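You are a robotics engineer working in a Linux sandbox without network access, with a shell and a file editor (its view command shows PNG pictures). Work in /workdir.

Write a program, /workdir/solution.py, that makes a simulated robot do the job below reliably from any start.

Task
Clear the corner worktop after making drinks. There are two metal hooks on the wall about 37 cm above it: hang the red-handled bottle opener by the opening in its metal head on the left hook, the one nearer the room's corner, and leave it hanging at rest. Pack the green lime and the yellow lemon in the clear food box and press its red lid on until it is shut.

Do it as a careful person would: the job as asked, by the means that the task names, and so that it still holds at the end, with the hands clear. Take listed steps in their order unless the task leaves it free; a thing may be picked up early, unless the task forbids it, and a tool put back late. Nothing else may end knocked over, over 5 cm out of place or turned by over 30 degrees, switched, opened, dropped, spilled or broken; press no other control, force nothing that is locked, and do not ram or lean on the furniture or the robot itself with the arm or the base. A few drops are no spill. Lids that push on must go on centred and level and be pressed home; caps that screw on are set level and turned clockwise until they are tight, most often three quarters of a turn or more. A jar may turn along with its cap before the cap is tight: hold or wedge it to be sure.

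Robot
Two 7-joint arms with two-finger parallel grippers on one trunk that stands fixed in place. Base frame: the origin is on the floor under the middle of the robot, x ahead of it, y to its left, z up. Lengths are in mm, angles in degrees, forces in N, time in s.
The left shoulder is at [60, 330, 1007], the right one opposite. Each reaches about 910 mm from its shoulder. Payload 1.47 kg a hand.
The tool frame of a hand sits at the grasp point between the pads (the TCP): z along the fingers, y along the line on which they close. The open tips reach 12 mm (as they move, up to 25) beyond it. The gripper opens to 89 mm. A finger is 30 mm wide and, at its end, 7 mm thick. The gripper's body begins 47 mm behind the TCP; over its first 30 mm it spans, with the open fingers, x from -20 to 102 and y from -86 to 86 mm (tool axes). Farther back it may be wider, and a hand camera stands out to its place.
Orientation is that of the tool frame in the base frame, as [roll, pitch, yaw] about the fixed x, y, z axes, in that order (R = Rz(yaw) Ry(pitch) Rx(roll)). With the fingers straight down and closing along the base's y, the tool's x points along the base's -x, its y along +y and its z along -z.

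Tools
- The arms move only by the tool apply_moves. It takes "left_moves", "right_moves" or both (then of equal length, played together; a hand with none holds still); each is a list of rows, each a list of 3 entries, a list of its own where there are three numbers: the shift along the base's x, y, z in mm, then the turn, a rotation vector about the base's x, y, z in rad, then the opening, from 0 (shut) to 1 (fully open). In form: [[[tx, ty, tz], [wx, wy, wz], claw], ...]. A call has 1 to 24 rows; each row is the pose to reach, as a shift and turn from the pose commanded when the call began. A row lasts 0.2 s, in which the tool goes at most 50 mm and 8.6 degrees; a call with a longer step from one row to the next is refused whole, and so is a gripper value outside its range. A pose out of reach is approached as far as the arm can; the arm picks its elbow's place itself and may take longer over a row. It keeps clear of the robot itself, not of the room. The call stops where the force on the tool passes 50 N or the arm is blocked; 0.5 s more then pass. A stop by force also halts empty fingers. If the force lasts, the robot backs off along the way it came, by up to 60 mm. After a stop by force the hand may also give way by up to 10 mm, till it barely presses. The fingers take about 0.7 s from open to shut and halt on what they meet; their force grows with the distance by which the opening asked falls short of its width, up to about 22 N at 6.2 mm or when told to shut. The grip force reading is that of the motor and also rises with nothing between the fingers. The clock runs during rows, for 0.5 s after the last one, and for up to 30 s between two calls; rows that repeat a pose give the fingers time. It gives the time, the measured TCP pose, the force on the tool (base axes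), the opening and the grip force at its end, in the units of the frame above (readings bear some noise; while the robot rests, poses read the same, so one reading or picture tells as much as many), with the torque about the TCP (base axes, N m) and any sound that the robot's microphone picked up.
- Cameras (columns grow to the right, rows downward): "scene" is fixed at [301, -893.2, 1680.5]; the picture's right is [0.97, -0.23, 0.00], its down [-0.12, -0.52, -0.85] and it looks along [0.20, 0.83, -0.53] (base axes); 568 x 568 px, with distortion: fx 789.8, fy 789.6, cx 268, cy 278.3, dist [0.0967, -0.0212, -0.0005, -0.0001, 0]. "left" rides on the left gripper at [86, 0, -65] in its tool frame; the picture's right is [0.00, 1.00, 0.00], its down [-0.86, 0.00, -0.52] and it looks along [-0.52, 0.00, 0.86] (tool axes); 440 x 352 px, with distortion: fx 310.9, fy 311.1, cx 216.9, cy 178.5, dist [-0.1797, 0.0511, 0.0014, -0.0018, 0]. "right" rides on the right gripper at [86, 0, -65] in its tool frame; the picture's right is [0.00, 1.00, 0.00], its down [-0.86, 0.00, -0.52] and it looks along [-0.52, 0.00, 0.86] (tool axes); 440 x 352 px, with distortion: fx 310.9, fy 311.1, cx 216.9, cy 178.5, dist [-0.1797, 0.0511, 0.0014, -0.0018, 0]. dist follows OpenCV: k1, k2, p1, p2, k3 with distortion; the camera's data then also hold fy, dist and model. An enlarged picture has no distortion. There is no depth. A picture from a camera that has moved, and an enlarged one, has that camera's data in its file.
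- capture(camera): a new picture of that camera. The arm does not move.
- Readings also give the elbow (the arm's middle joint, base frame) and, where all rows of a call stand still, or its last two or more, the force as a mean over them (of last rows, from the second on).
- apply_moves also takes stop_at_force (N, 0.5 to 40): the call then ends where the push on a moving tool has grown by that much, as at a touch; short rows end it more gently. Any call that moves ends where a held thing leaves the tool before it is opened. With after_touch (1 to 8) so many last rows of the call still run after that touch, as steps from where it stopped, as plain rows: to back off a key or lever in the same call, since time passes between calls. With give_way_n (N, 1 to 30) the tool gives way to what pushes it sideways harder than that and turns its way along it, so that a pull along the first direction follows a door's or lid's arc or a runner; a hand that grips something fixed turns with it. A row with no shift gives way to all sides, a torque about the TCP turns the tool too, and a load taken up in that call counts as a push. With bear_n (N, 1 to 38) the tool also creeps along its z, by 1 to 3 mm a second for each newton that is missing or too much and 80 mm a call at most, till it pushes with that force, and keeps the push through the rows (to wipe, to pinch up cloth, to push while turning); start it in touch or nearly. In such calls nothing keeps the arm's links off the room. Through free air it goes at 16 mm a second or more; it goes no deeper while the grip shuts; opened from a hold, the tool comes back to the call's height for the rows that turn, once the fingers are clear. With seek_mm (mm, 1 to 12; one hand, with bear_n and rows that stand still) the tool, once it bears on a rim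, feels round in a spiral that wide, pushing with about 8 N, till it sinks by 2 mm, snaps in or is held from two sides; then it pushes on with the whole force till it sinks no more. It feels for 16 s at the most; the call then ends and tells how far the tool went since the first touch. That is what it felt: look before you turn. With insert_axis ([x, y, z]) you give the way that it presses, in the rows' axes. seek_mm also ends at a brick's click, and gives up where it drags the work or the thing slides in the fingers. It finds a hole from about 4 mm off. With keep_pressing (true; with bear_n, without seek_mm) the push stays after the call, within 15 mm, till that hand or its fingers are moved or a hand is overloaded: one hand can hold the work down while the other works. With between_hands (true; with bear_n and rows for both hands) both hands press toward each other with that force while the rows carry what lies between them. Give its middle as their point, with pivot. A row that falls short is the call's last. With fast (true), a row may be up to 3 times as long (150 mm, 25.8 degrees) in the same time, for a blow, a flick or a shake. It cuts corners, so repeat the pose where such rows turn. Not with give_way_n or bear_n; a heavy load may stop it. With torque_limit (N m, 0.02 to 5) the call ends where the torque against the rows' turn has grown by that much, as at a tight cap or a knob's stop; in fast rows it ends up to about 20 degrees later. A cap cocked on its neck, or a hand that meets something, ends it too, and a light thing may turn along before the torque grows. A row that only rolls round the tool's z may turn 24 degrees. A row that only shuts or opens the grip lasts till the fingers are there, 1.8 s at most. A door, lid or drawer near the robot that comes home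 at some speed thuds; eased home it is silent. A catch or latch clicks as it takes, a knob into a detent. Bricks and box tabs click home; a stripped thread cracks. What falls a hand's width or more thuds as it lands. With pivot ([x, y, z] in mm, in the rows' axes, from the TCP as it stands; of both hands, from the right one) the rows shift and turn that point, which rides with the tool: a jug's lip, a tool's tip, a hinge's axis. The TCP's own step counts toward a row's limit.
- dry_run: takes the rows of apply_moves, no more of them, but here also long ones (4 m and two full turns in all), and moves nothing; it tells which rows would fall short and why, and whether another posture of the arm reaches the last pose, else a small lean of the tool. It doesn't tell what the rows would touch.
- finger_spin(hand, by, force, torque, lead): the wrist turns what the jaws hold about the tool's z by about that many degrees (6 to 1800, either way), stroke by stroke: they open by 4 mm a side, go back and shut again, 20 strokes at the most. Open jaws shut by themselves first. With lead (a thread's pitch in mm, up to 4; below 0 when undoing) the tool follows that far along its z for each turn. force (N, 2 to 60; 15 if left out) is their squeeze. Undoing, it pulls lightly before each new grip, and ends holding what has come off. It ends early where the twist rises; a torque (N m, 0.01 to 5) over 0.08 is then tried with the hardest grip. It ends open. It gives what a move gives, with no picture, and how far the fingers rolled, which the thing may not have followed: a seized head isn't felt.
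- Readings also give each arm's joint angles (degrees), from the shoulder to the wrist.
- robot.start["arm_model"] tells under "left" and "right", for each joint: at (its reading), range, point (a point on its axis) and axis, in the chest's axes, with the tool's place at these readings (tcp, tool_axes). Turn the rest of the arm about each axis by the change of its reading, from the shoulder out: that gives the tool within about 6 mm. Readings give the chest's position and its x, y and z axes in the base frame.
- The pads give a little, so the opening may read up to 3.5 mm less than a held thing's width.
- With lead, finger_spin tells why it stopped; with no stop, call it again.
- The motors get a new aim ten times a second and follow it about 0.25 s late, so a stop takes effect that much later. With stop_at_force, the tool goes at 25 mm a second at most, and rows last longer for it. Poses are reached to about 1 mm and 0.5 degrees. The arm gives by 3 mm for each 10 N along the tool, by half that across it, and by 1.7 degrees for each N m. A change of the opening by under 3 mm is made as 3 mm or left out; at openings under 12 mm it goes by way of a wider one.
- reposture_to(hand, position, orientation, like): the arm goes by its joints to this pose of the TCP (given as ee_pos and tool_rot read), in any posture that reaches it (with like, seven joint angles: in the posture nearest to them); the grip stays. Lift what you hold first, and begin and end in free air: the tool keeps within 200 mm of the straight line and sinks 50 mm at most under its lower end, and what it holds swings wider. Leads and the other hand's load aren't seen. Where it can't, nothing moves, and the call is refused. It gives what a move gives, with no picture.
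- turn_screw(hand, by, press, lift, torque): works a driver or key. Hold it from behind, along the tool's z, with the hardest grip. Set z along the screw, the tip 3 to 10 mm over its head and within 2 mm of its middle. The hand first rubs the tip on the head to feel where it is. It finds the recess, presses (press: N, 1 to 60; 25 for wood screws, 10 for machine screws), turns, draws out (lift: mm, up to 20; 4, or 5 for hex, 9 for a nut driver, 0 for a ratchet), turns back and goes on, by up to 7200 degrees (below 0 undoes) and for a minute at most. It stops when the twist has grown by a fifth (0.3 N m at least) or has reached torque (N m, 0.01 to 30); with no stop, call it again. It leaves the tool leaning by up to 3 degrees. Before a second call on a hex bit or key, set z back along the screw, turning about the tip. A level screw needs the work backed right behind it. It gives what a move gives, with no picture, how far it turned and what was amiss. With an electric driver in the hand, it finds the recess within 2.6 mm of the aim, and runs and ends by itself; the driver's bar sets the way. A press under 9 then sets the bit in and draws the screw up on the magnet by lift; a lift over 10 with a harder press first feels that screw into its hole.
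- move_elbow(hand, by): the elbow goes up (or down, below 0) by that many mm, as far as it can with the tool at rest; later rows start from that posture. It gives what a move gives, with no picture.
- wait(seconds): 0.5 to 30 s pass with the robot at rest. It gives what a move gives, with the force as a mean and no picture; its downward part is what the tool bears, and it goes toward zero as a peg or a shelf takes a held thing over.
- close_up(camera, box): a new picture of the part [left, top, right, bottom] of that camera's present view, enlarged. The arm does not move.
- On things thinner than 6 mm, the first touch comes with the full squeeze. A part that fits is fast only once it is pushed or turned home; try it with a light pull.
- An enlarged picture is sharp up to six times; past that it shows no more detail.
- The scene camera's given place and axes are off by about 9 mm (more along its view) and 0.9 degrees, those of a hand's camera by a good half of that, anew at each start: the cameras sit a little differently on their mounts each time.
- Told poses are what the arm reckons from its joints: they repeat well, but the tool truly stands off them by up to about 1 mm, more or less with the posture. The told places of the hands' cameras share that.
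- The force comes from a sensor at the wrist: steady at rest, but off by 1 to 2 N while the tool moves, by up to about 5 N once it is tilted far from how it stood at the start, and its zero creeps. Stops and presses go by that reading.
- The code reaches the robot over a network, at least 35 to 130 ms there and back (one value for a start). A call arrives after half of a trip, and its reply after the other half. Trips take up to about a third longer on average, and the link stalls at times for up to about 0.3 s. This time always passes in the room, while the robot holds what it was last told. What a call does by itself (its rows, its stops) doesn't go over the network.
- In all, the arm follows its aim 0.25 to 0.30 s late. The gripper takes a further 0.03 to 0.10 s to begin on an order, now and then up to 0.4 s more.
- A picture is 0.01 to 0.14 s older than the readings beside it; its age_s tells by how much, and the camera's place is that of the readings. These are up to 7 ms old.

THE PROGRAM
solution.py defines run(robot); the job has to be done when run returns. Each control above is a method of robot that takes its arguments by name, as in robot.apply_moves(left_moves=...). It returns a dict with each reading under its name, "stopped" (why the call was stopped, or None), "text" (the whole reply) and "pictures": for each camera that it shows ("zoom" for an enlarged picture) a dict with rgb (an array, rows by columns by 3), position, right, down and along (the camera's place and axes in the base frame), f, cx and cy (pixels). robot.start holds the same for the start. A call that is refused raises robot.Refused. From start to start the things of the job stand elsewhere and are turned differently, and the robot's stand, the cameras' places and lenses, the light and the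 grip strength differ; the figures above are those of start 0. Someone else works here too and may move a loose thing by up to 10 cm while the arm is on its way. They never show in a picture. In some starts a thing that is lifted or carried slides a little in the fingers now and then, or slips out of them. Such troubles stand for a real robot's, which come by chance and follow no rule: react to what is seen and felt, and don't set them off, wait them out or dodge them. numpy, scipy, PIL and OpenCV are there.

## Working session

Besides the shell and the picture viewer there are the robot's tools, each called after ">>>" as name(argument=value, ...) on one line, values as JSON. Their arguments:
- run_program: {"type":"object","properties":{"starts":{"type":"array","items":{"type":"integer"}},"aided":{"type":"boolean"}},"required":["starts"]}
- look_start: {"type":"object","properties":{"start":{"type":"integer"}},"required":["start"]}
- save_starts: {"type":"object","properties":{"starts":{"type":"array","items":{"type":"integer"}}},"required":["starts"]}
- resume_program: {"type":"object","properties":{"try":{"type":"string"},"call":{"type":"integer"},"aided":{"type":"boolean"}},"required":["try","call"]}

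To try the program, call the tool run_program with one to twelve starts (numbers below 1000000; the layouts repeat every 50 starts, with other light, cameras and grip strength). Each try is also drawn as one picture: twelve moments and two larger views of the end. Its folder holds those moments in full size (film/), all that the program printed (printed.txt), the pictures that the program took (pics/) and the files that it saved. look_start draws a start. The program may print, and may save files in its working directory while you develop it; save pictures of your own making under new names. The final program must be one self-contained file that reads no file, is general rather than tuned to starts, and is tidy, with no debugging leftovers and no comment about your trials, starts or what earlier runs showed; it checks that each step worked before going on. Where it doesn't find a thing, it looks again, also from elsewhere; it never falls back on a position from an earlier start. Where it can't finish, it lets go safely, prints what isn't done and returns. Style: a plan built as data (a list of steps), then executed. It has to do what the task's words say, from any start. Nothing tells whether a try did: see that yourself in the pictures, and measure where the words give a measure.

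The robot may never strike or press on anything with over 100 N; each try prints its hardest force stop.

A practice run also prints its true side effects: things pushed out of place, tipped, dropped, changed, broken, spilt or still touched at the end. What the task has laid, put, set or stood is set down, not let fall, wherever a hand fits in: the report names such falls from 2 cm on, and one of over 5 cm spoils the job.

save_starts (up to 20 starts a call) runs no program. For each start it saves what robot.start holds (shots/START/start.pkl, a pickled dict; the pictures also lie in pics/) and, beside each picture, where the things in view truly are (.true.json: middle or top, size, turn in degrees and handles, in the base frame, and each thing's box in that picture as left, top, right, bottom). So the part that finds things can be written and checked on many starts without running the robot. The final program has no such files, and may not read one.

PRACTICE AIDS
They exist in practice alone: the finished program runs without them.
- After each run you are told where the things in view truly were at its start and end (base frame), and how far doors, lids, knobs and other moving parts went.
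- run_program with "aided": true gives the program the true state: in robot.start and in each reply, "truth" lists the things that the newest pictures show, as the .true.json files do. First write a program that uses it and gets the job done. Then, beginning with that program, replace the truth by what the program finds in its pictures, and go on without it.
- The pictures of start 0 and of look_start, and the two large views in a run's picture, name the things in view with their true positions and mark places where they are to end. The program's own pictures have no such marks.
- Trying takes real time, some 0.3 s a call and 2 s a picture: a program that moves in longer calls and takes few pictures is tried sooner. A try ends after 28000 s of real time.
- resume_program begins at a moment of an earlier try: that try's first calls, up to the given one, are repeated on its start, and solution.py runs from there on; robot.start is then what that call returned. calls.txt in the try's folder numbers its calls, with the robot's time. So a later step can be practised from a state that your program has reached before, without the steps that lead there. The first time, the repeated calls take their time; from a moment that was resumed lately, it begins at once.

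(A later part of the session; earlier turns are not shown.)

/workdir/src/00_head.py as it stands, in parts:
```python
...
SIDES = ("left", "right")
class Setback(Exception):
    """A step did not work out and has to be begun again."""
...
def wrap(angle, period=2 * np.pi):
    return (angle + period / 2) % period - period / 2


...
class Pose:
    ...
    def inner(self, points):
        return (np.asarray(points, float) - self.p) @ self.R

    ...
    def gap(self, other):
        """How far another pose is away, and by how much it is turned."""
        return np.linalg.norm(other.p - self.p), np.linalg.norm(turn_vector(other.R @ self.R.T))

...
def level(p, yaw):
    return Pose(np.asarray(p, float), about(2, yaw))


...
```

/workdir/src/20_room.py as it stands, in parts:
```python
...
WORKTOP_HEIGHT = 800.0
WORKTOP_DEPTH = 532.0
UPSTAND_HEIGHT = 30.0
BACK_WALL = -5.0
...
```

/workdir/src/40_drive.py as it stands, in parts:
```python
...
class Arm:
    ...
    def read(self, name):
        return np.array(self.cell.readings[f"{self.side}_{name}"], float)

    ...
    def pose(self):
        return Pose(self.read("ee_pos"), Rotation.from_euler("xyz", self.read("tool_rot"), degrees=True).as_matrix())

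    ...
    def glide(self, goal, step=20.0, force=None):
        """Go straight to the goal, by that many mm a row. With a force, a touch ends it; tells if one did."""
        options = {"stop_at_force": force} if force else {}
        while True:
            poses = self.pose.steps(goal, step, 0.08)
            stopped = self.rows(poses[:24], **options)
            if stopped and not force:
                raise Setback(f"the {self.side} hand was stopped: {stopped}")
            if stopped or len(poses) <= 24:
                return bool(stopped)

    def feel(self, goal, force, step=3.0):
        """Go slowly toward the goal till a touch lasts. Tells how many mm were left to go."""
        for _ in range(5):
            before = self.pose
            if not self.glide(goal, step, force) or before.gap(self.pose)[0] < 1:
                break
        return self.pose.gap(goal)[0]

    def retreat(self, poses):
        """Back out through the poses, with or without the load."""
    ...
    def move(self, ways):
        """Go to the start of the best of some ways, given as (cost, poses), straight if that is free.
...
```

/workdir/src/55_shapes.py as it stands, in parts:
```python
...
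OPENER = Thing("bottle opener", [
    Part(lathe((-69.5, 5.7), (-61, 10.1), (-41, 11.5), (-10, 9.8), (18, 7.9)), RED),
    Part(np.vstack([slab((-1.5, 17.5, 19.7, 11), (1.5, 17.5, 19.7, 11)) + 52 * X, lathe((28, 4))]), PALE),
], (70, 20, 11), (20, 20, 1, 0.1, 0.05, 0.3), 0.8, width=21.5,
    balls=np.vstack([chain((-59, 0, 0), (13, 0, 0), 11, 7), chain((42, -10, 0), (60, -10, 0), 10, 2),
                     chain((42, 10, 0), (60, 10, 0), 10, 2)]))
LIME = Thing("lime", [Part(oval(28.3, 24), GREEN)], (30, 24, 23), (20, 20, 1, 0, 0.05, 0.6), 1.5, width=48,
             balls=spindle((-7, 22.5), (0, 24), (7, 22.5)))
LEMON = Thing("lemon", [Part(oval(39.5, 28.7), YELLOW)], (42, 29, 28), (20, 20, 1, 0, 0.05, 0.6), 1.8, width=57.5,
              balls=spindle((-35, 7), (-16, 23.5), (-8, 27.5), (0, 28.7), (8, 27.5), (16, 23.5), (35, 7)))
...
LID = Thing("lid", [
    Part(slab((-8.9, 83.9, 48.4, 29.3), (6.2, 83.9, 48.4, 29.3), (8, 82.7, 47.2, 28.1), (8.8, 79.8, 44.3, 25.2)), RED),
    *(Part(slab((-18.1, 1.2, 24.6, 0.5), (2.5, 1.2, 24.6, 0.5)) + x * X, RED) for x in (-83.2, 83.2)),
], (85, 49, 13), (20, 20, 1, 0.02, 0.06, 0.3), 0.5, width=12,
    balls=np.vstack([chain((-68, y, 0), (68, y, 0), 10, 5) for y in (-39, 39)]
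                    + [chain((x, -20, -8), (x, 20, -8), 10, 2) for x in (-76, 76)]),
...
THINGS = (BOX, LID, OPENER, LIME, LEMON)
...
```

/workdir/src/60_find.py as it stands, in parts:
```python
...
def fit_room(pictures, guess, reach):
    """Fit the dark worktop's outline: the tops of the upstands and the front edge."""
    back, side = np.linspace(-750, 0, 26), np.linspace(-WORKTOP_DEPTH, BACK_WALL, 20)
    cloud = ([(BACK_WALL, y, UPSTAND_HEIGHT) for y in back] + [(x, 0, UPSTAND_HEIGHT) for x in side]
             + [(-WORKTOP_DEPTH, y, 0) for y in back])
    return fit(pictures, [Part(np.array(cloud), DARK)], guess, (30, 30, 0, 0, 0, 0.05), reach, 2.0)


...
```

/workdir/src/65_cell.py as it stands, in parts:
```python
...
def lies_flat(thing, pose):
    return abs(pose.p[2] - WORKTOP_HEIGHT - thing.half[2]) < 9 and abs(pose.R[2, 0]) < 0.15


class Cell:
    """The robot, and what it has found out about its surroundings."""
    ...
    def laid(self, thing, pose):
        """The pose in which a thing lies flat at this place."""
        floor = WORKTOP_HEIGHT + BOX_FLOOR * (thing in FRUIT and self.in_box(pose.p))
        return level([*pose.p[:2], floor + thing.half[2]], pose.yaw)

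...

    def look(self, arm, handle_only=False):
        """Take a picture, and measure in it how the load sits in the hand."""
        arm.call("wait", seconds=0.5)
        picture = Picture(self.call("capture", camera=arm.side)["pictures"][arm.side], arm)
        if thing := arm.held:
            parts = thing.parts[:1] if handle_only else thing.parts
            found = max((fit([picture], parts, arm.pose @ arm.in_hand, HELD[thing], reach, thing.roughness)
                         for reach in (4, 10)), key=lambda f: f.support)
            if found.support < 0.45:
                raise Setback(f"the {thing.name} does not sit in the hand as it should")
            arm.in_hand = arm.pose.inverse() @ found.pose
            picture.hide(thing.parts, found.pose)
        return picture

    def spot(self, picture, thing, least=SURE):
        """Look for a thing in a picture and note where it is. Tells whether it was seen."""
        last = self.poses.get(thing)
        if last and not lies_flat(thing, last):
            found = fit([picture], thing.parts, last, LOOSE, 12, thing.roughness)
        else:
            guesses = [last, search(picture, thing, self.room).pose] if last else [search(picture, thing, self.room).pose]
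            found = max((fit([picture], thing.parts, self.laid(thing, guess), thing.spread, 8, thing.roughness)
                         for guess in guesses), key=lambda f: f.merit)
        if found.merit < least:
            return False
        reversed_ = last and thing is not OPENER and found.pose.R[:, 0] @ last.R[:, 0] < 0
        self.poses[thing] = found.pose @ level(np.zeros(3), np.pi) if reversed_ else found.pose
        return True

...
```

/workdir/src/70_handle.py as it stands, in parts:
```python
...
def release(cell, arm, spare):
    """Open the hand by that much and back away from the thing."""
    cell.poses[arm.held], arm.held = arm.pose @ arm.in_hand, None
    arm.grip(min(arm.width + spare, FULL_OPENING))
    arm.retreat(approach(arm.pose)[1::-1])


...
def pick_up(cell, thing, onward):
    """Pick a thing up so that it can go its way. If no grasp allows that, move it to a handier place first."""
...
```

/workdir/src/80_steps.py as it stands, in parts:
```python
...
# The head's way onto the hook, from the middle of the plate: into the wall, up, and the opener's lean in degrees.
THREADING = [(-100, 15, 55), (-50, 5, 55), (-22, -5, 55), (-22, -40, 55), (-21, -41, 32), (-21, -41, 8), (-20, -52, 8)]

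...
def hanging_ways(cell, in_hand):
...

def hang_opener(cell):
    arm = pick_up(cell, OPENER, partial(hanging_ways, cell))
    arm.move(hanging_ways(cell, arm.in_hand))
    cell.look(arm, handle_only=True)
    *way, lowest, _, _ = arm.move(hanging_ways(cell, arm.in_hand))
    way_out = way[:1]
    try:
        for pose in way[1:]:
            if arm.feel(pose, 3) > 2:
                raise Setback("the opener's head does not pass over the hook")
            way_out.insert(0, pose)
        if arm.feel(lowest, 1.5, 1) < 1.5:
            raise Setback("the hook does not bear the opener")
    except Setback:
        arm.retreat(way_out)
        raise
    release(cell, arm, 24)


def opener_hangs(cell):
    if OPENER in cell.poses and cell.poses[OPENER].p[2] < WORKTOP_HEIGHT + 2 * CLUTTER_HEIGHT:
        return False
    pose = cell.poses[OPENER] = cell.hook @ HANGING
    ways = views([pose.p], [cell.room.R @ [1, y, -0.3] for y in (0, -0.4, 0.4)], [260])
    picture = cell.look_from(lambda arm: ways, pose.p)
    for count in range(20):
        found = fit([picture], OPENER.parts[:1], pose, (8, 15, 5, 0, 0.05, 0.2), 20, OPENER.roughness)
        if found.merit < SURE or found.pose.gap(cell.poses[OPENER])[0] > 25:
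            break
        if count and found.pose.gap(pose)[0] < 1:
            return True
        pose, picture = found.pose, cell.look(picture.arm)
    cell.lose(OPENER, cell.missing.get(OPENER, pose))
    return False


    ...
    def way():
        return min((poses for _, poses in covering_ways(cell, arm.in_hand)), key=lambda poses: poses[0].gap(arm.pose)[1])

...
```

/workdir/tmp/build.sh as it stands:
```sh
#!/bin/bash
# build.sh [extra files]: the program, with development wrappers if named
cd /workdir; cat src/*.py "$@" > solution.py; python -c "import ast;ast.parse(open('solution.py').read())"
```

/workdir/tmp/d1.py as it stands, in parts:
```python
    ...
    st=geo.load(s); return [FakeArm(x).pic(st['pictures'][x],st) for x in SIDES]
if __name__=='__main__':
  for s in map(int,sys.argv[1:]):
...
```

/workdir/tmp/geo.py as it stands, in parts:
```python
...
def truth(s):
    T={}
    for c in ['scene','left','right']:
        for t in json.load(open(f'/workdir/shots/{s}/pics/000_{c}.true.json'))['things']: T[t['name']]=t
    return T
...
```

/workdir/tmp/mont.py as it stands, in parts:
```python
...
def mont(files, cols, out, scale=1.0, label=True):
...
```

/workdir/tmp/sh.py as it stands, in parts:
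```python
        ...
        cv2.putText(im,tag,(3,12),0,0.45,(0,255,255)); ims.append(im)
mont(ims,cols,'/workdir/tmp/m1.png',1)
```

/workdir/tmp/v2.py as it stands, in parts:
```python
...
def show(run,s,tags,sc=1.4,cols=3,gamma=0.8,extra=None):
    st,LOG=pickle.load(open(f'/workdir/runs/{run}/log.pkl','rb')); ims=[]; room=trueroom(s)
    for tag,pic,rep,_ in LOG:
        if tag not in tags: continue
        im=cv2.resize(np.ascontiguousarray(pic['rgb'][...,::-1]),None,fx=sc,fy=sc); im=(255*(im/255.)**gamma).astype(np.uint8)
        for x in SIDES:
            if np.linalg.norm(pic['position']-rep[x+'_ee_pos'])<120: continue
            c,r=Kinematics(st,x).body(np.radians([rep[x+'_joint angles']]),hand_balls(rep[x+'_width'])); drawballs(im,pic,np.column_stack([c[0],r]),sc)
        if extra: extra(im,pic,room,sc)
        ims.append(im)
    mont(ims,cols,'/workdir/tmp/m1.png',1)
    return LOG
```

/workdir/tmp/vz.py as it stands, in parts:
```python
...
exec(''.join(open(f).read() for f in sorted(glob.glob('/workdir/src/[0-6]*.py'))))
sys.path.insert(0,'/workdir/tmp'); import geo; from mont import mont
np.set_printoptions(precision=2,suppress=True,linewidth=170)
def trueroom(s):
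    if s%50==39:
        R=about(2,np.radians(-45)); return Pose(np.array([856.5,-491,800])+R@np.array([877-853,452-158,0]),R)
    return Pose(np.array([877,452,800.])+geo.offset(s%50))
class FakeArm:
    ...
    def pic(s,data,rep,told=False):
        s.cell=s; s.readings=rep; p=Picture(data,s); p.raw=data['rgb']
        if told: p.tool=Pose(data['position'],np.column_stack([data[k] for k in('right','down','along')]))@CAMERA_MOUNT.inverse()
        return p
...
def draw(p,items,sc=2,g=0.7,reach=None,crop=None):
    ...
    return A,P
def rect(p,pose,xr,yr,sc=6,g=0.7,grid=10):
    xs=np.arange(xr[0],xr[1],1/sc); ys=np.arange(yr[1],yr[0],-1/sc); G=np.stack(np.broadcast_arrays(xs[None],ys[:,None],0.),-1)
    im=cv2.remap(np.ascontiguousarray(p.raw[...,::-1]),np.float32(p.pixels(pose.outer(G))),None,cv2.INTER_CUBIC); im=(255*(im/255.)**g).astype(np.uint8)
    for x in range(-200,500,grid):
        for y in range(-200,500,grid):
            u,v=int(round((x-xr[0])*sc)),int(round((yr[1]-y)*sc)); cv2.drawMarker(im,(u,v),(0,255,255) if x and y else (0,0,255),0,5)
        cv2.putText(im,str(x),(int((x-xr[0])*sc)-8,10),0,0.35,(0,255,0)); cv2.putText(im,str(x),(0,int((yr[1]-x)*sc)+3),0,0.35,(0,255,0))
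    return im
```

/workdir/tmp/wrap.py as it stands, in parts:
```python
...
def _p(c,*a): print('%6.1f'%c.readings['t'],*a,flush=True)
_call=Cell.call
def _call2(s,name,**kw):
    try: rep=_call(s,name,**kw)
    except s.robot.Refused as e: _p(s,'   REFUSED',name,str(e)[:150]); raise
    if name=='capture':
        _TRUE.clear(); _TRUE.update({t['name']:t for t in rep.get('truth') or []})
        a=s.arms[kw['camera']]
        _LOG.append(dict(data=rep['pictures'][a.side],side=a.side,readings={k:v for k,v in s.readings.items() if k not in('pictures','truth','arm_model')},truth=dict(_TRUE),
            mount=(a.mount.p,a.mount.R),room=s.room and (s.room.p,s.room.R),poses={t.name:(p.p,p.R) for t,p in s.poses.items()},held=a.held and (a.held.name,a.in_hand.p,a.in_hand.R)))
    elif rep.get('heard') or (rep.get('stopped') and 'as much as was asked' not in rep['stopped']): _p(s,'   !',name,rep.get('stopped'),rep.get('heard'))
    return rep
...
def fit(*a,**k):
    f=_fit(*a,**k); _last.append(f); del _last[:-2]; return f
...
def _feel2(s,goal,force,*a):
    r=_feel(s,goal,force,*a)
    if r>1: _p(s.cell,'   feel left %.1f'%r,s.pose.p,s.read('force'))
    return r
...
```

```bash
cd /workdir; cut -c1-170 runs/025_start0/printed.txt | grep -v ' seen ' | head -120
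```

```text
   0.0 STEP find the corner (real 0s)
   0.0    room [871.6 455.4 800. ] -0.03
   0.0 STEP ready the right arm (real 0s)
   mount 0.93 [  1.2   0.  -10. ]
  24.6    room [890.3 461.4 800. ] -0.05
  24.6 STEP ready the left arm (real 22s)
   mount 1.00 [ 2.8 -1.7 -0.2]
  49.2    room [890.9 462.3 800. ] -0.04
  49.2 STEP look the worktop over (real 45s)
  49.2 STEP find the left hook (real 46s)
  81.7    hook [ 872.   158.3 1222.1] [ -18.7 -304.   422.1]
  81.7 STEP hang the bottle opener (real 77s)
  81.7   grasp bottle opener ('left', [0.01, 0.18, -0.98], 43.5) 1.5s
 109.4    ! apply_moves stopped in row 11 (left hand): the arm was blocked (forearm on something outside); the commanded pose is now the measured one None
 117.2     #9 in hand 0.80 [15.5 -0.7 15.8] [-165.1   -2.3   -4.8] w 21.6 err [0.6 0.2 2.8] -2°
 130.2    travel left True shunned 0 13s [ 45.9  14.1 -45.6  81.1  37.4  57.3 -24.9]
 131.3     #10 in hand 0.71 [10.6 -0.7 15.5] [-165.1   -2.1   -2.8] w 21.6 err [-5.   2.6 -0.7] -4°
 146.9    feel left 1.1 [ 797.1  148.6 1122.5] [ 0.1  0.2 -0.1]
 155.6    feel left 1.2 [ 826.4  155.6 1095.7] [-0.3  0.3  0.1]
Setback: the hook does not bear the opener.
 179.2    feel left 17.8 [640.3 221.6 831.6] [ 0.3  0.2 -0.1]
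 184.4   grasp bottle opener ('left', [-0.0, 0.0, -1.0], 43.5) 0.3s
 192.7    feel left 1.2 [652.8 210.2 875.5] [0.1 0.3 0. ]
 197.3   grasp bottle opener ('left', [-0.17, 0.18, -0.97], 43.5) 0.3s
 202.6   grasp bottle opener ('left', [-0.04, 0.04, -1.0], 43.5) 0.3s
 214.9   grasp bottle opener ('left', [-0.14, 0.14, -0.98], 43.5) 0.3s
 227.6   grasp bottle opener ('left', [-0.11, 0.12, -0.99], 43.5) 0.4s
 235.8    feel left 1.1 [646.1 216.5 878.9] [0.2 0.2 0.2]
 240.5   grasp bottle opener ('left', [-0.12, 0.13, -0.98], 43.5) 0.3s
Setback: the bottle opener could not be picked up.
 253.1   grasp bottle opener ('left', [-0.1, 0.1, -0.99], 43.5) 0.3s
 265.5   grasp bottle opener ('left', [-0.1, 0.1, -0.99], 43.5) 0.3s
 277.8   grasp bottle opener ('left', [-0.11, 0.12, -0.99], 43.5) 0.3s
 290.3   grasp bottle opener ('left', [-0.11, 0.11, -0.99], 43.5) 0.3s
 302.8   grasp bottle opener ('left', [-0.11, 0.11, -0.99], 43.5) 0.3s
 315.4   grasp bottle opener ('left', [-0.11, 0.12, -0.99], 43.5) 0.3s
Setback: the bottle opener could not be picked up.
 328.1   grasp bottle opener ('left', [-0.1, 0.09, -0.99], 43.5) 0.3s
 340.7   grasp bottle opener ('left', [-0.1, 0.1, -0.99], 43.5) 0.3s
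 353.0   grasp bottle opener ('left', [-0.11, 0.11, -0.99], 43.5) 0.3s
 365.5   grasp bottle opener ('left', [-0.1, 0.1, -0.99], 43.5) 0.4s
 378.4   grasp bottle opener ('left', [-0.1, 0.11, -0.99], 43.5) 0.4s
 386.8    feel left 1.0 [645.1 218.5 879.6] [ 0.5  0.1 -0.2]
 391.3   grasp bottle opener ('left', [-0.1, 0.09, -0.99], 43.5) 0.4s
Setback: the bottle opener could not be picked up.
 404.0   grasp bottle opener ('left', [-0.09, 0.09, -0.99], 43.5) 0.4s
 416.6   grasp bottle opener ('left', [-0.1, 0.1, -0.99], 43.5) 0.3s
 429.2   grasp bottle opener ('left', [-0.1, 0.1, -0.99], 43.5) 0.3s
 441.5   grasp bottle opener ('left', [-0.1, 0.09, -0.99], 43.5) 0.4s
 449.3    feel left 1.1 [645.7 217.8 878.9] [ 0.3  0.1 -0.3]
 453.9   grasp bottle opener ('left', [-0.11, 0.12, -0.99], 43.5) 0.4s
 459.4   grasp bottle opener ('left', [0.01, -0.02, -1.0], 43.5) 0.3s
Setback: the bottle opener could not be picked up.
 472.0   grasp bottle opener ('left', [-0.13, 0.13, -0.98], 43.5) 0.4s
 484.5   grasp bottle opener ('left', [-0.1, 0.11, -0.99], 43.5) 0.4s
 497.2   grasp bottle opener ('left', [-0.1, 0.11, -0.99], 43.5) 0.4s
 509.7   grasp bottle opener ('left', [-0.11, 0.12, -0.99], 43.5) 0.4s
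 517.8    feel left 1.1 [644.9 217.8 878.4] [ 0.1  0.  -0.2]
 522.5   grasp bottle opener ('left', [-0.11, 0.12, -0.99], 43.5) 0.4s
 535.0   grasp bottle opener ('left', [-0.12, 0.12, -0.99], 43.5) 0.4s
Setback: the bottle opener could not be picked up.
Not done: hang the bottle opener.
 547.6 STEP pack the lime (real 497s)
 547.6   grasp lime ('left', [-0.18, 0.47, -0.87], 70) 2.5s
 564.8   grasp lime ('right', [0.13, 0.0, -0.99], 70) 2.0s
 593.6     #71 lime NOT SEEN 0.57/1.00 [479.  229.6 824. ] moved 5 err [-1.  -0.4  1. ] -6°
 605.2     #72 lid NOT SEEN 1.00/0.03 [ 510.3 -128.9  813. ] moved 2 err [ 1.3  1.1 -0. ] -1°
 605.2     #72 lemon NOT SEEN 0.27/0.95 [325.  365.1 827.9] moved 625 err [-473.   411.1   -0.1] 37°
 605.2   grasp lime ('left', [0.01, 0.5, -0.87], 70) 3.4s
 646.8     #75 in hand 0.66 [ 1.9  0.1 12.7] [ -11.  -167.1  -45.1] w 43.1 err [-1.9 -1.3  1.8] 10°
 653.3     #76 in hand 0.53 [-2.5 -0.2 19.8] [  -5.4 -170.9  -46.1] w 43.1 err [ 2.  -1.4 -5.5] 3°
 657.2     #77 in hand 0.55 [-4.3 -0.3 21.6] [  1.6 168.9  45.3] w 43.1 err [ 3.7 -1.5 -7. ] 3°
 669.3    feel left 1.1 [503.4  19.3 844.1] [ 0.7 -0.1  1.5]
 677.5 STEP pack the lemon (real 628s)
 677.5   grasp lemon ('right', [0.5, 0.04, -0.87], 79.5) 1.1s
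 709.4    feel left 1.1 [791.7 -48.2 836.8] [-0.1  0.  -0.6]
 715.4     #81 in hand 0.81 [-2.5 -0.3 14.7] [-149.4   -3.3  -12.8] w 52.4 err [-0.1 -5.6 -4.4] -3°
 723.1     #82 in hand 0.60 [-3.4 -0.1 17. ] [-147.7   -5.5  -26.7] w 52.4 err [ 5.3 -2.7 -6.7] 5°
 726.3     #83 in hand 0.69 [-4.2 -0.5 19.1] [-145.7   -9.4  -38.5] w 52.4 err [ 6.4 -3.2 -8.5] 4°
 743.5 STEP put the lid on (real 693s)
 743.5   grasp lid ('left', [0.02, -0.0, -1.0], 34) 0.1s
 771.5    feel left 1.5 [ 515.8 -172.4  893.8] [-0.2  0.  -0.4]
 779.3    feel left 6.0 [ 519.5 -172.6  843.9] [-0.2  0.4  0.1]
 784.5     #87 in hand 0.99 [-11.6 -42.4  30.1] [179.8   0.    0.3] w 12.0 err [ 1.1 -0.2  0.1] -0°
 790.7     #88 in hand 0.96 [-11.6 -42.5  30.2] [179.7  -0.1   0.6] w 12.0 err [ 0.6  0.  -0.5] -0°
 794.5     #89 in hand 0.78 [-11.5 -42.6  29.8] [179.1  -0.1   0.5] w 12.0 err [ 0.1  0.6 -0. ] 0°
 803.0    feel left 6.7 [564.8  11.9 890.8] [-0.2  0.   0.8]
 816.0 STEP press the lid shut (real 762s)
 826.4    feel left 6.6 [529.6  39.  889.6] [-0.1 -0.1  0.2]
 831.7    ! apply_moves None snap
 837.6 STEP withdraw the hands (real 784s)
END real 800s
```

View /workdir/runs/025_start0/film.png

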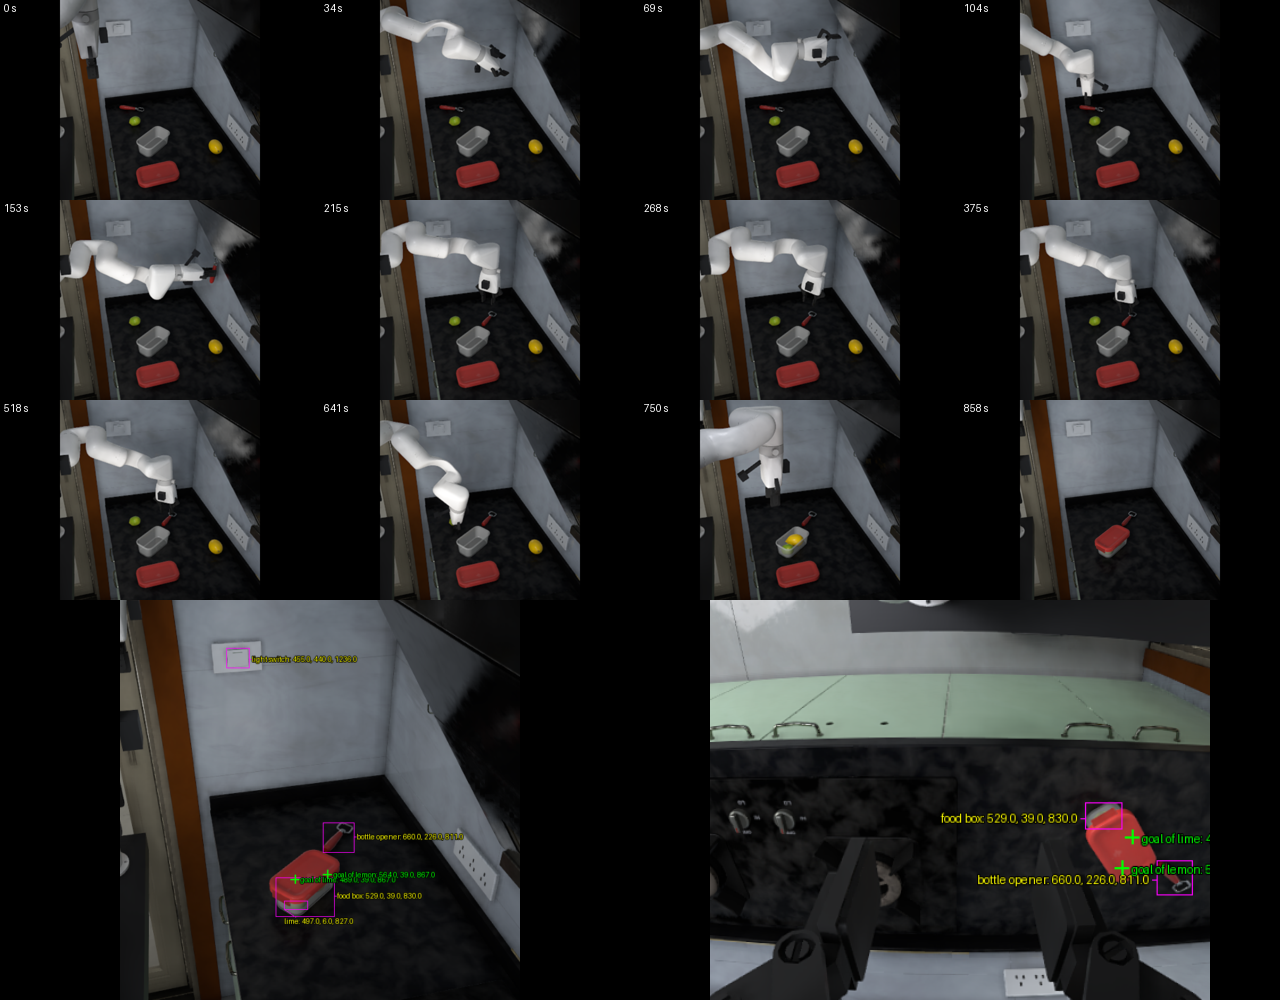

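```bash
cd /workdir; cat > tmp/lg.py <<'E'
import pickle,time,glob,sys,types
exec(''.join(open(f).read() for f in sorted(glob.glob('/workdir/src/*.py'))))
sys.path.insert(0,'/workdir/tmp'); import geo; from mont import mont
np.set_printoptions(precision=1,suppress=True,linewidth=170)
_s=open('/workdir/tmp/vz.py').read(); exec(_s[_s.index('def trueroom'):_s.index('MOUNTS=')]); exec(_s[_s.index('def rect('):])
BY={t.name:t for t in THINGS}
def load(run):
    st,L=pickle.load(open(glob.glob(f'/workdir/runs/{run}/log.pkl')[0],'rb')); P=[]
    final={e['side']:Pose(*e['mount']) for e in L}
    for e in L:
        a=FakeArm(e['side']); a.mount=final[e['side']]; p=a.pic(e['data'],e['readings']); p.truth=e['truth']; p.t=e['readings']['t']
        p.room=e['room'] and Pose(*e['room']); p.poses={BY[n]:Pose(*v) for n,v in e['poses'].items()}; p.held=e['held'] and (BY[e['held'][0]],Pose(*e['held'][1:])); P.append(p)
    return st,P
def tp(p,th):
    t=p.truth.get(th.name); return t and level(t['centre'],np.radians(t['yaw']))
def show(run,ids,cols=3,sc=1,g=0.7,overlay=True):
    st,P=load(run); ims=[]
    for i in ids:
        p=P[i]; items=[(t.parts,q) for t,q in p.poses.items()]+([(p.held[0].parts,p.tool@p.held[1])] if p.held else [])
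        im=draw(p,items if overlay else [],sc,g); cv2.putText(im,'#%d %s t=%.0f'%(i,p.arm.side,p.t),(3,12),0,0.45,(0,255,255)); ims.append(im)
    mont(ims,cols,'/workdir/tmp/m1.png',1)
if __name__=='__main__': show(sys.argv[1],eval('['+sys.argv[2]+']'),*(eval(a) for a in sys.argv[3:]))
E
python tmp/lg.py 025_start0 1,3,4,5,8,9,10,11,13 3 1 0.6 0; grep -E '#(7|8|9|10|11|12|13|14|15|16) ' runs/025_start0/printed.txt | cut -c1-150
```

```text
  99.5     #7 lime seen 1.00/0.40 [480.8 231.4 822.2] moved 4 err [ 0.8  1.4 -0.8] 1°
  99.5     #7 bottle opener seen 0.85/0.95 [488.7 364.2 811.6] moved 3 err [-0.3  0.2 -0.4] -1°
 104.2     #8 bottle opener seen 0.83/1.00 [488.7 364.2 811. ] moved 1 err [-0.3  0.2 -1. ] -1°
 117.2     #9 in hand 0.80 [15.5 -0.7 15.8] [-165.1   -2.3   -4.8] w 21.6 err [0.6 0.2 2.8] -2°
 131.3     #10 in hand 0.71 [10.6 -0.7 15.5] [-165.1   -2.1   -2.8] w 21.6 err [-5.   2.6 -0.7] -4°
 188.7     #11 lime seen 0.91/1.00 [482.5 230.  821.7] moved 2 err [ 2.5  0.  -1.3] -3°
 188.7     #11 bottle opener seen 0.89/0.93 [658.8 225.4 811.8] moved 10 err [-1.2 -0.6  0.8] 1°
 193.8     #12 lime seen 0.83/0.85 [483.4 230.3 821.7] moved 1 err [ 3.4  0.3 -1.3] 5°
 193.8     #12 bottle opener seen 0.92/1.00 [659.3 225.6 813.4] moved 2 err [-0.7 -0.4  2.4] -0°
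 201.2     #13 lime seen 0.93/1.00 [482.9 230.5 821.8] moved 1 err [ 2.9  0.5 -1.2] -1°
 201.2     #13 bottle opener seen 0.87/1.00 [659.4 225.8 812.4] moved 1 err [-0.6 -0.2  1.4] -0°
 206.6     #14 lime seen 0.95/1.00 [482.7 230.5 821.8] moved 0 err [ 2.7  0.5 -1.2] -1°
 206.6     #14 bottle opener seen 0.88/1.00 [659.1 226.2 811.8] moved 1 err [-0.9  0.2  0.8] 1°
 211.5     #15 lime seen 0.82/0.74 [483.7 229.8 821.7] moved 1 err [ 3.7 -0.2 -1.3] 7°
 211.5     #15 bottle opener seen 0.89/1.00 [659.3 225.7 813.1] moved 1 err [-0.7 -0.3  2.1] 0°
 219.0     #16 lime seen 0.93/1.00 [482.8 230.4 821.9] moved 1 err [ 2.8  0.4 -1.1] 1°
 219.0     #16 bottle opener seen 0.88/1.00 [659.5 225.9 812.2] moved 1 err [-0.5 -0.1  1.2] 0°
```

View /workdir/tmp/m1.png

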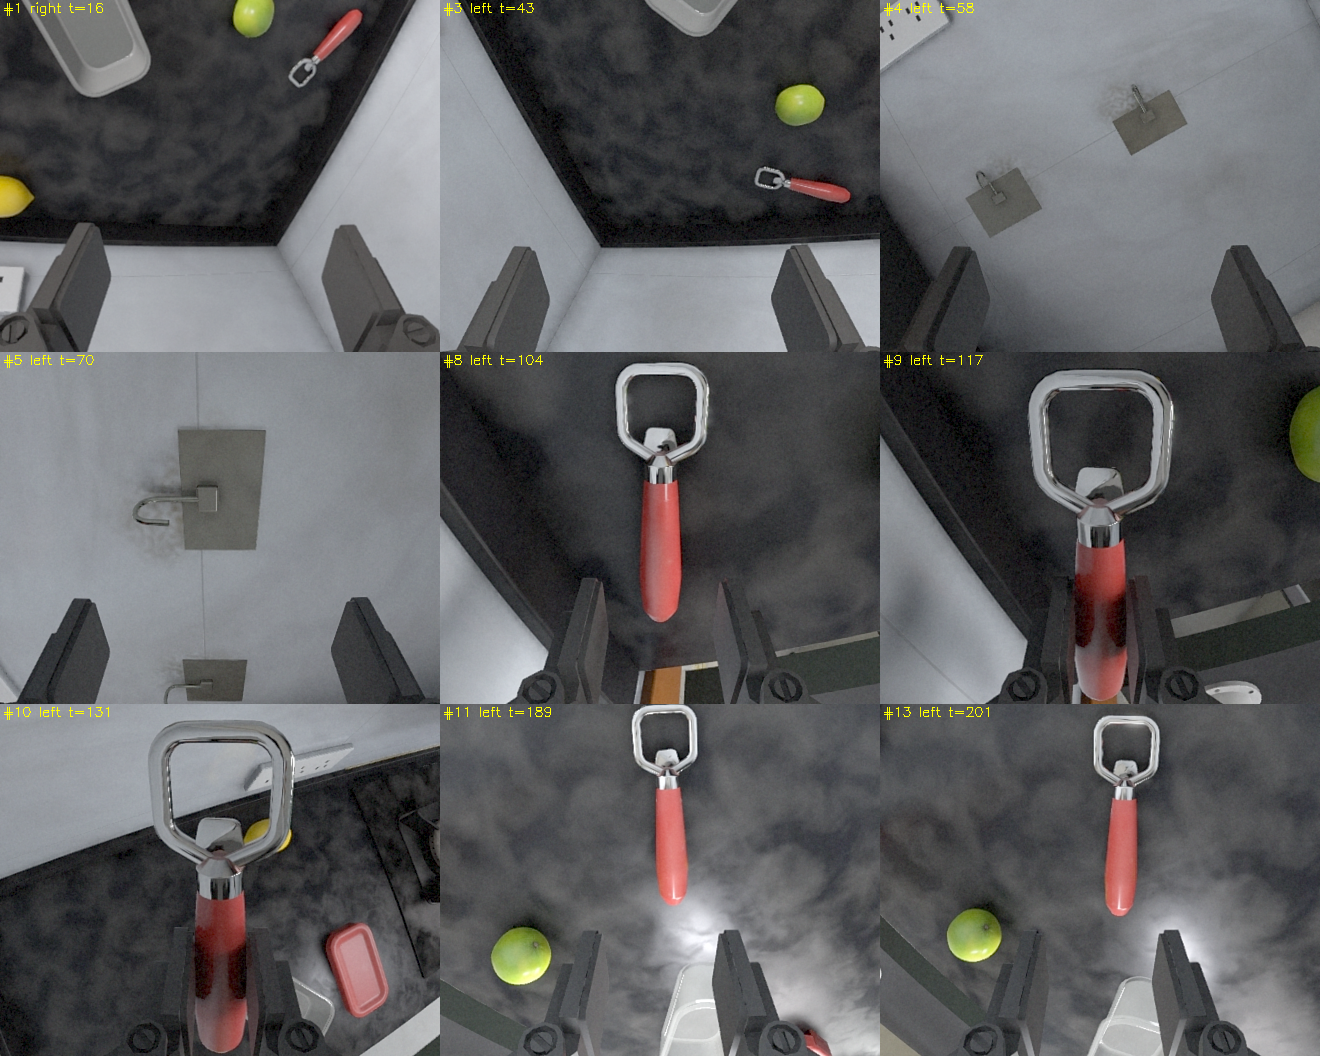

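```bash
cd /workdir/tmp; cat > t.py <<'E'
from lg import *
st,P=load('025_start0'); R=trueroom(0)
for i in (1,3):
  for h in (30,40,50,60):
    UPSTAND_HEIGHT=h; f=fit_room([P[i]],R,25); print(i,h,R.inner(f.pose.p),'%.2f %.2f'%(np.degrees(f.pose.yaw),f.support))
ims=[]
for i,th in ((71,LIME),(74,LIME),(75,LIME),(76,LIME),(80,LEMON),(81,LEMON),(82,LEMON),(83,LEMON),(84,LEMON)):
    p=P[i]; im=draw(p,[(th.parts,tp(p,th))],1,0.7); im[p.hidden>0]//=2; ims.append(im); print(i,p.truth[th.name])
mont(ims,3,'m1.png',1)
E
python t.py
```

```text
1 30 [13.   9.4  0. ] -0.07 1.00
1 40 [13.   9.4  0. ] -0.07 1.00
1 50 [13.   9.4  0. ] -0.07 1.00
1 60 [13.   9.4  0. ] -0.07 1.00
3 30 [14.5 11.4  0. ] -0.07 1.00
3 40 [14.5 11.4  0. ] -0.07 1.00
3 50 [14.5 11.4  0. ] -0.07 1.00
3 60 [14.5 11.4  0. ] -0.07 1.00
71 {'name': 'lime', 'centre': [480.0, 230.0, 823.0], 'size': [59.0, 48.0, 46.0], 'yaw': 0.0, 'tilt': 0, 'foot_top_z': [800.0, 846.0]}
74 {'name': 'lime', 'centre': [480.0, 230.0, 823.0], 'size': [59.0, 48.0, 46.0], 'yaw': 0.0, 'tilt': 0, 'foot_top_z': [800.0, 846.0]}
75 {'name': 'lime', 'centre': [480.0, 229.0, 908.0], 'size': [59.0, 48.0, 46.0], 'yaw': 0.0, 'tilt': 0, 'foot_top_z': [885.0, 932.0]}
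76 {'name': 'lime', 'centre': [589.0, 5.0, 941.0], 'size': [59.0, 48.0, 46.0], 'yaw': -14.0, 'tilt': 30, 'foot_top_z': [908.0, 974.0]}
80 {'name': 'lemon', 'centre': [798.0, -46.0, 828.0], 'size': [84.0, 58.0, 57.0], 'yaw': -97.0, 'tilt': 0, 'foot_top_z': [800.0, 857.0]}
81 {'name': 'lemon', 'centre': [798.0, -46.0, 913.0], 'size': [84.0, 58.0, 57.0], 'yaw': -97.0, 'tilt': 0, 'foot_top_z': [884.0, 941.0]}
82 {'name': 'lemon', 'centre': [595.0, 41.0, 953.0], 'size': [84.0, 58.0, 57.0], 'yaw': -17.0, 'tilt': 30, 'foot_top_z': [913.0, 993.0]}
83 {'name': 'lemon', 'centre': [542.0, 54.0, 925.0], 'size': [84.0, 58.0, 57.0], 'yaw': -17.0, 'tilt': 30, 'foot_top_z': [885.0, 966.0]}
84 {'name': 'lemon', 'centre': [541.0, 50.0, 833.0], 'size': [84.0, 58.0, 57.0], 'yaw': -16.0, 'tilt': 31, 'foot_top_z': [789.0, 877.0]}
```

```bash
cd /workdir/tmp; cat > t.py <<'E'
import lg
from lg import *
st,P=load('025_start0'); R=trueroom(0)
S=[FakeArm(x).pic(st['pictures'][x],st) for x in SIDES]; S[0].arm.mount=P[3].arm.mount; S[1].arm.mount=P[1].arm.mount
for n,p in (('1',P[1]),('3',P[3]),('L',S[0]),('R',S[1]),('9',P[9]),('10',P[10])):
  out=n
  for h in (30,40,45,50):
    lg.UPSTAND_HEIGHT=h; f=fit_room([p],R,25); out+=' | %s %.2f %.2f'%(R.inner(f.pose.p)[:2],np.degrees(f.pose.yaw),f.support)
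  print(out)
E
python t.py
```

```text
1 | [13.   9.4] -0.07 1.00 | [ 1.8 -1.4] -0.06 1.00 | [-3.7 -6.9] -0.06 1.00 | [ -9.2 -12.4] -0.06 1.00
3 | [14.5 11.4] -0.07 1.00 | [3.7 0.4] -0.07 1.00 | [-1.7 -5.2] -0.07 1.00 | [ -7.2 -10.7] -0.06 1.00
L | [-7.5  4.2] -0.05 0.56 | [-7.4 -1.9] -0.05 0.61 | [-7.1 -5. ] -0.07 0.79 | [-7.9 -7.7] -0.03 0.78
R | [-5.4  6.8] -0.07 0.49 | [-5.3 -3.4] -0.07 0.58 | [-5.4 -8.5] -0.06 0.73 | [ -5.6 -13.6] -0.09 0.69
9 | [8.3 8.7] 0.01 0.58 | [1.  0.3] 0.01 0.59 | [-28.9  -3.9] -0.01 0.72 | [-21.9  -8.1] -0.00 0.73
10 | [ 4.4 19.2] 0.12 0.57 | [ 1.6 22.6] 0.08 0.51 | [ 0.1 24.3] 0.06 0.50 | [-1.3 27. ] 0.05 0.51
```

View /workdir/tmp/m1.png

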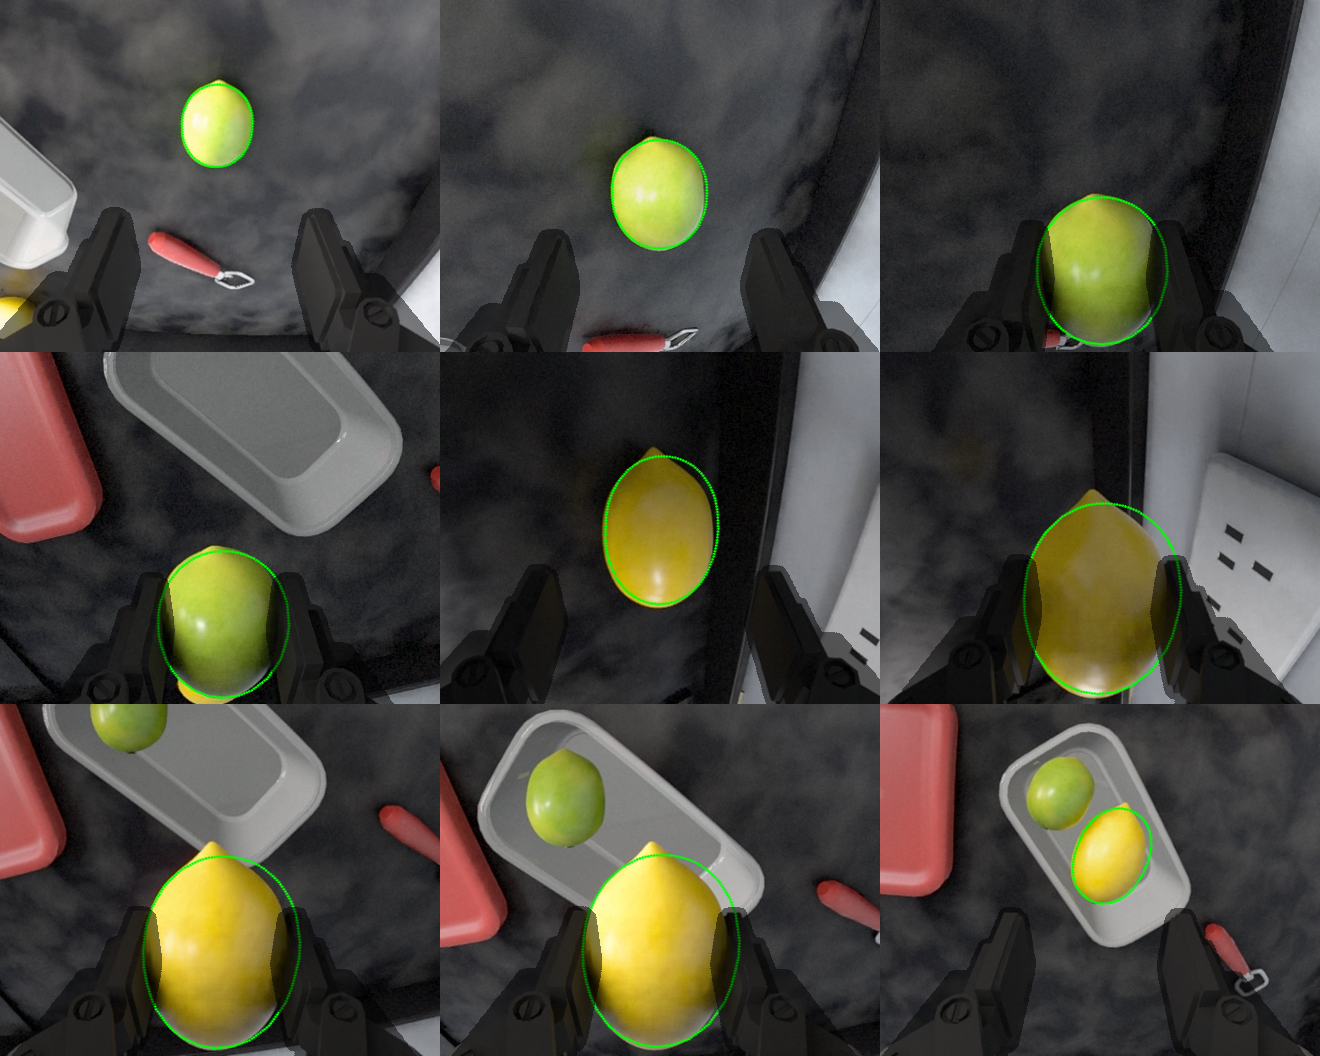

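```bash
cd /workdir; cat > tmp/ed.py <<'E'
def sub(f,a,b,n=1):
    import glob
    f=glob.glob('/workdir/src/%s*'%f)[0] if f[0].isdigit() else '/workdir/'+f
    s=open(f).read(); assert a in s,(f,a); open(f,'w').write(s.replace(a,b,n))
def between(f,a,b,new):
    import glob
    f=glob.glob('/workdir/src/%s*'%f)[0] if f[0].isdigit() else '/workdir/'+f
    s=open(f).read(); i=s.index(a); j=s.index(b,i) if b else len(s); open(f,'w').write(s[:i]+new+s[j:])
E
cd tmp; python - <<'E'
from ed import *
sub('20','UPSTAND_HEIGHT = 30.0','UPSTAND_HEIGHT = 40.0'); sub('20','WORKTOP_DEPTH = 532.0','WORKTOP_DEPTH = 538.0')
sub('40','if stopped and not force:','if stopped and "as was asked" not in stopped:')
sub('65','''        self.poses[thing] = found.pose @ level(np.zeros(3), np.pi) if reversed_ else found.pose
''','''        pose = found.pose @ level(np.zeros(3), np.pi) if reversed_ else found.pose
        self.poses[thing] = self.laid(thing, pose) if thing is not LID and lies_flat(thing, pose) else pose
''')
sub('65','def look(self, arm, handle_only=False):','def look(self, arm):')
sub('65','''            parts = thing.parts[:1] if handle_only else thing.parts
            found = max((fit([picture], parts,''','''            found = max((fit([picture], thing.parts,''')
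sub('80','THREADING = [(-100, 15, 55), (-50, 5, 55),','THREADING = [(-150, 15, 80), (-55, 5, 55),')
between('80','def hang_opener','def opener_hangs','''def thread(arm, way):
    """Pass the opener's head over the hook and lower it. Tells whether the hook bears it; if not, backs out."""
    way_out = []
    try:
        for before, pose in zip(way, way[1:-1]):
            way_out.insert(0, before)
            if arm.feel(pose, 3, 5) > 3:
                return False
        way_out.insert(0, way[-2])
        if arm.feel(way[-1], 1.5, 1) < 2:
            return False
        way_out = []
        return True
    finally:
        arm.retreat(way_out)


def hang_opener(cell):
    arm = pick_up(cell, OPENER, partial(hanging_ways, cell))
    for _ in range(3):
        arm.move(hanging_ways(cell, arm.in_hand))
        cell.look(arm)
        if thread(arm, arm.move(hanging_ways(cell, arm.in_hand))[:len(THREADING)]):
            return release(cell, arm, 24)
    raise Setback("the opener does not get onto the hook")


''')
sub('tmp/wrap.py','''_call=Cell.call
def _call2(s,name,**kw):
''','''_call=Cell.call
def _call2(s,name,**kw):
    was={x:a.pose for x,a in s.arms.items()}
''')
sub('tmp/wrap.py','''    if name=='capture':''','''    if name=='wait':
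        for x,a in s.arms.items():
            if a.pose.gap(was[x])[0]>0.3: _p(s,'      crept',a.pose.p-was[x].p)
    if name=='capture':''')
sub('tmp/wrap.py',"_p(s.cell,'   feel left %.1f'%r,s.pose.p,s.read('force'))","_p(s.cell,'   feel left %.1f'%r,s.pose.p-goal.p,s.pose.p,s.read('force'))")
E
cd ..; tmp/build.sh tmp/wrap.py
```

```text
(no output)
```

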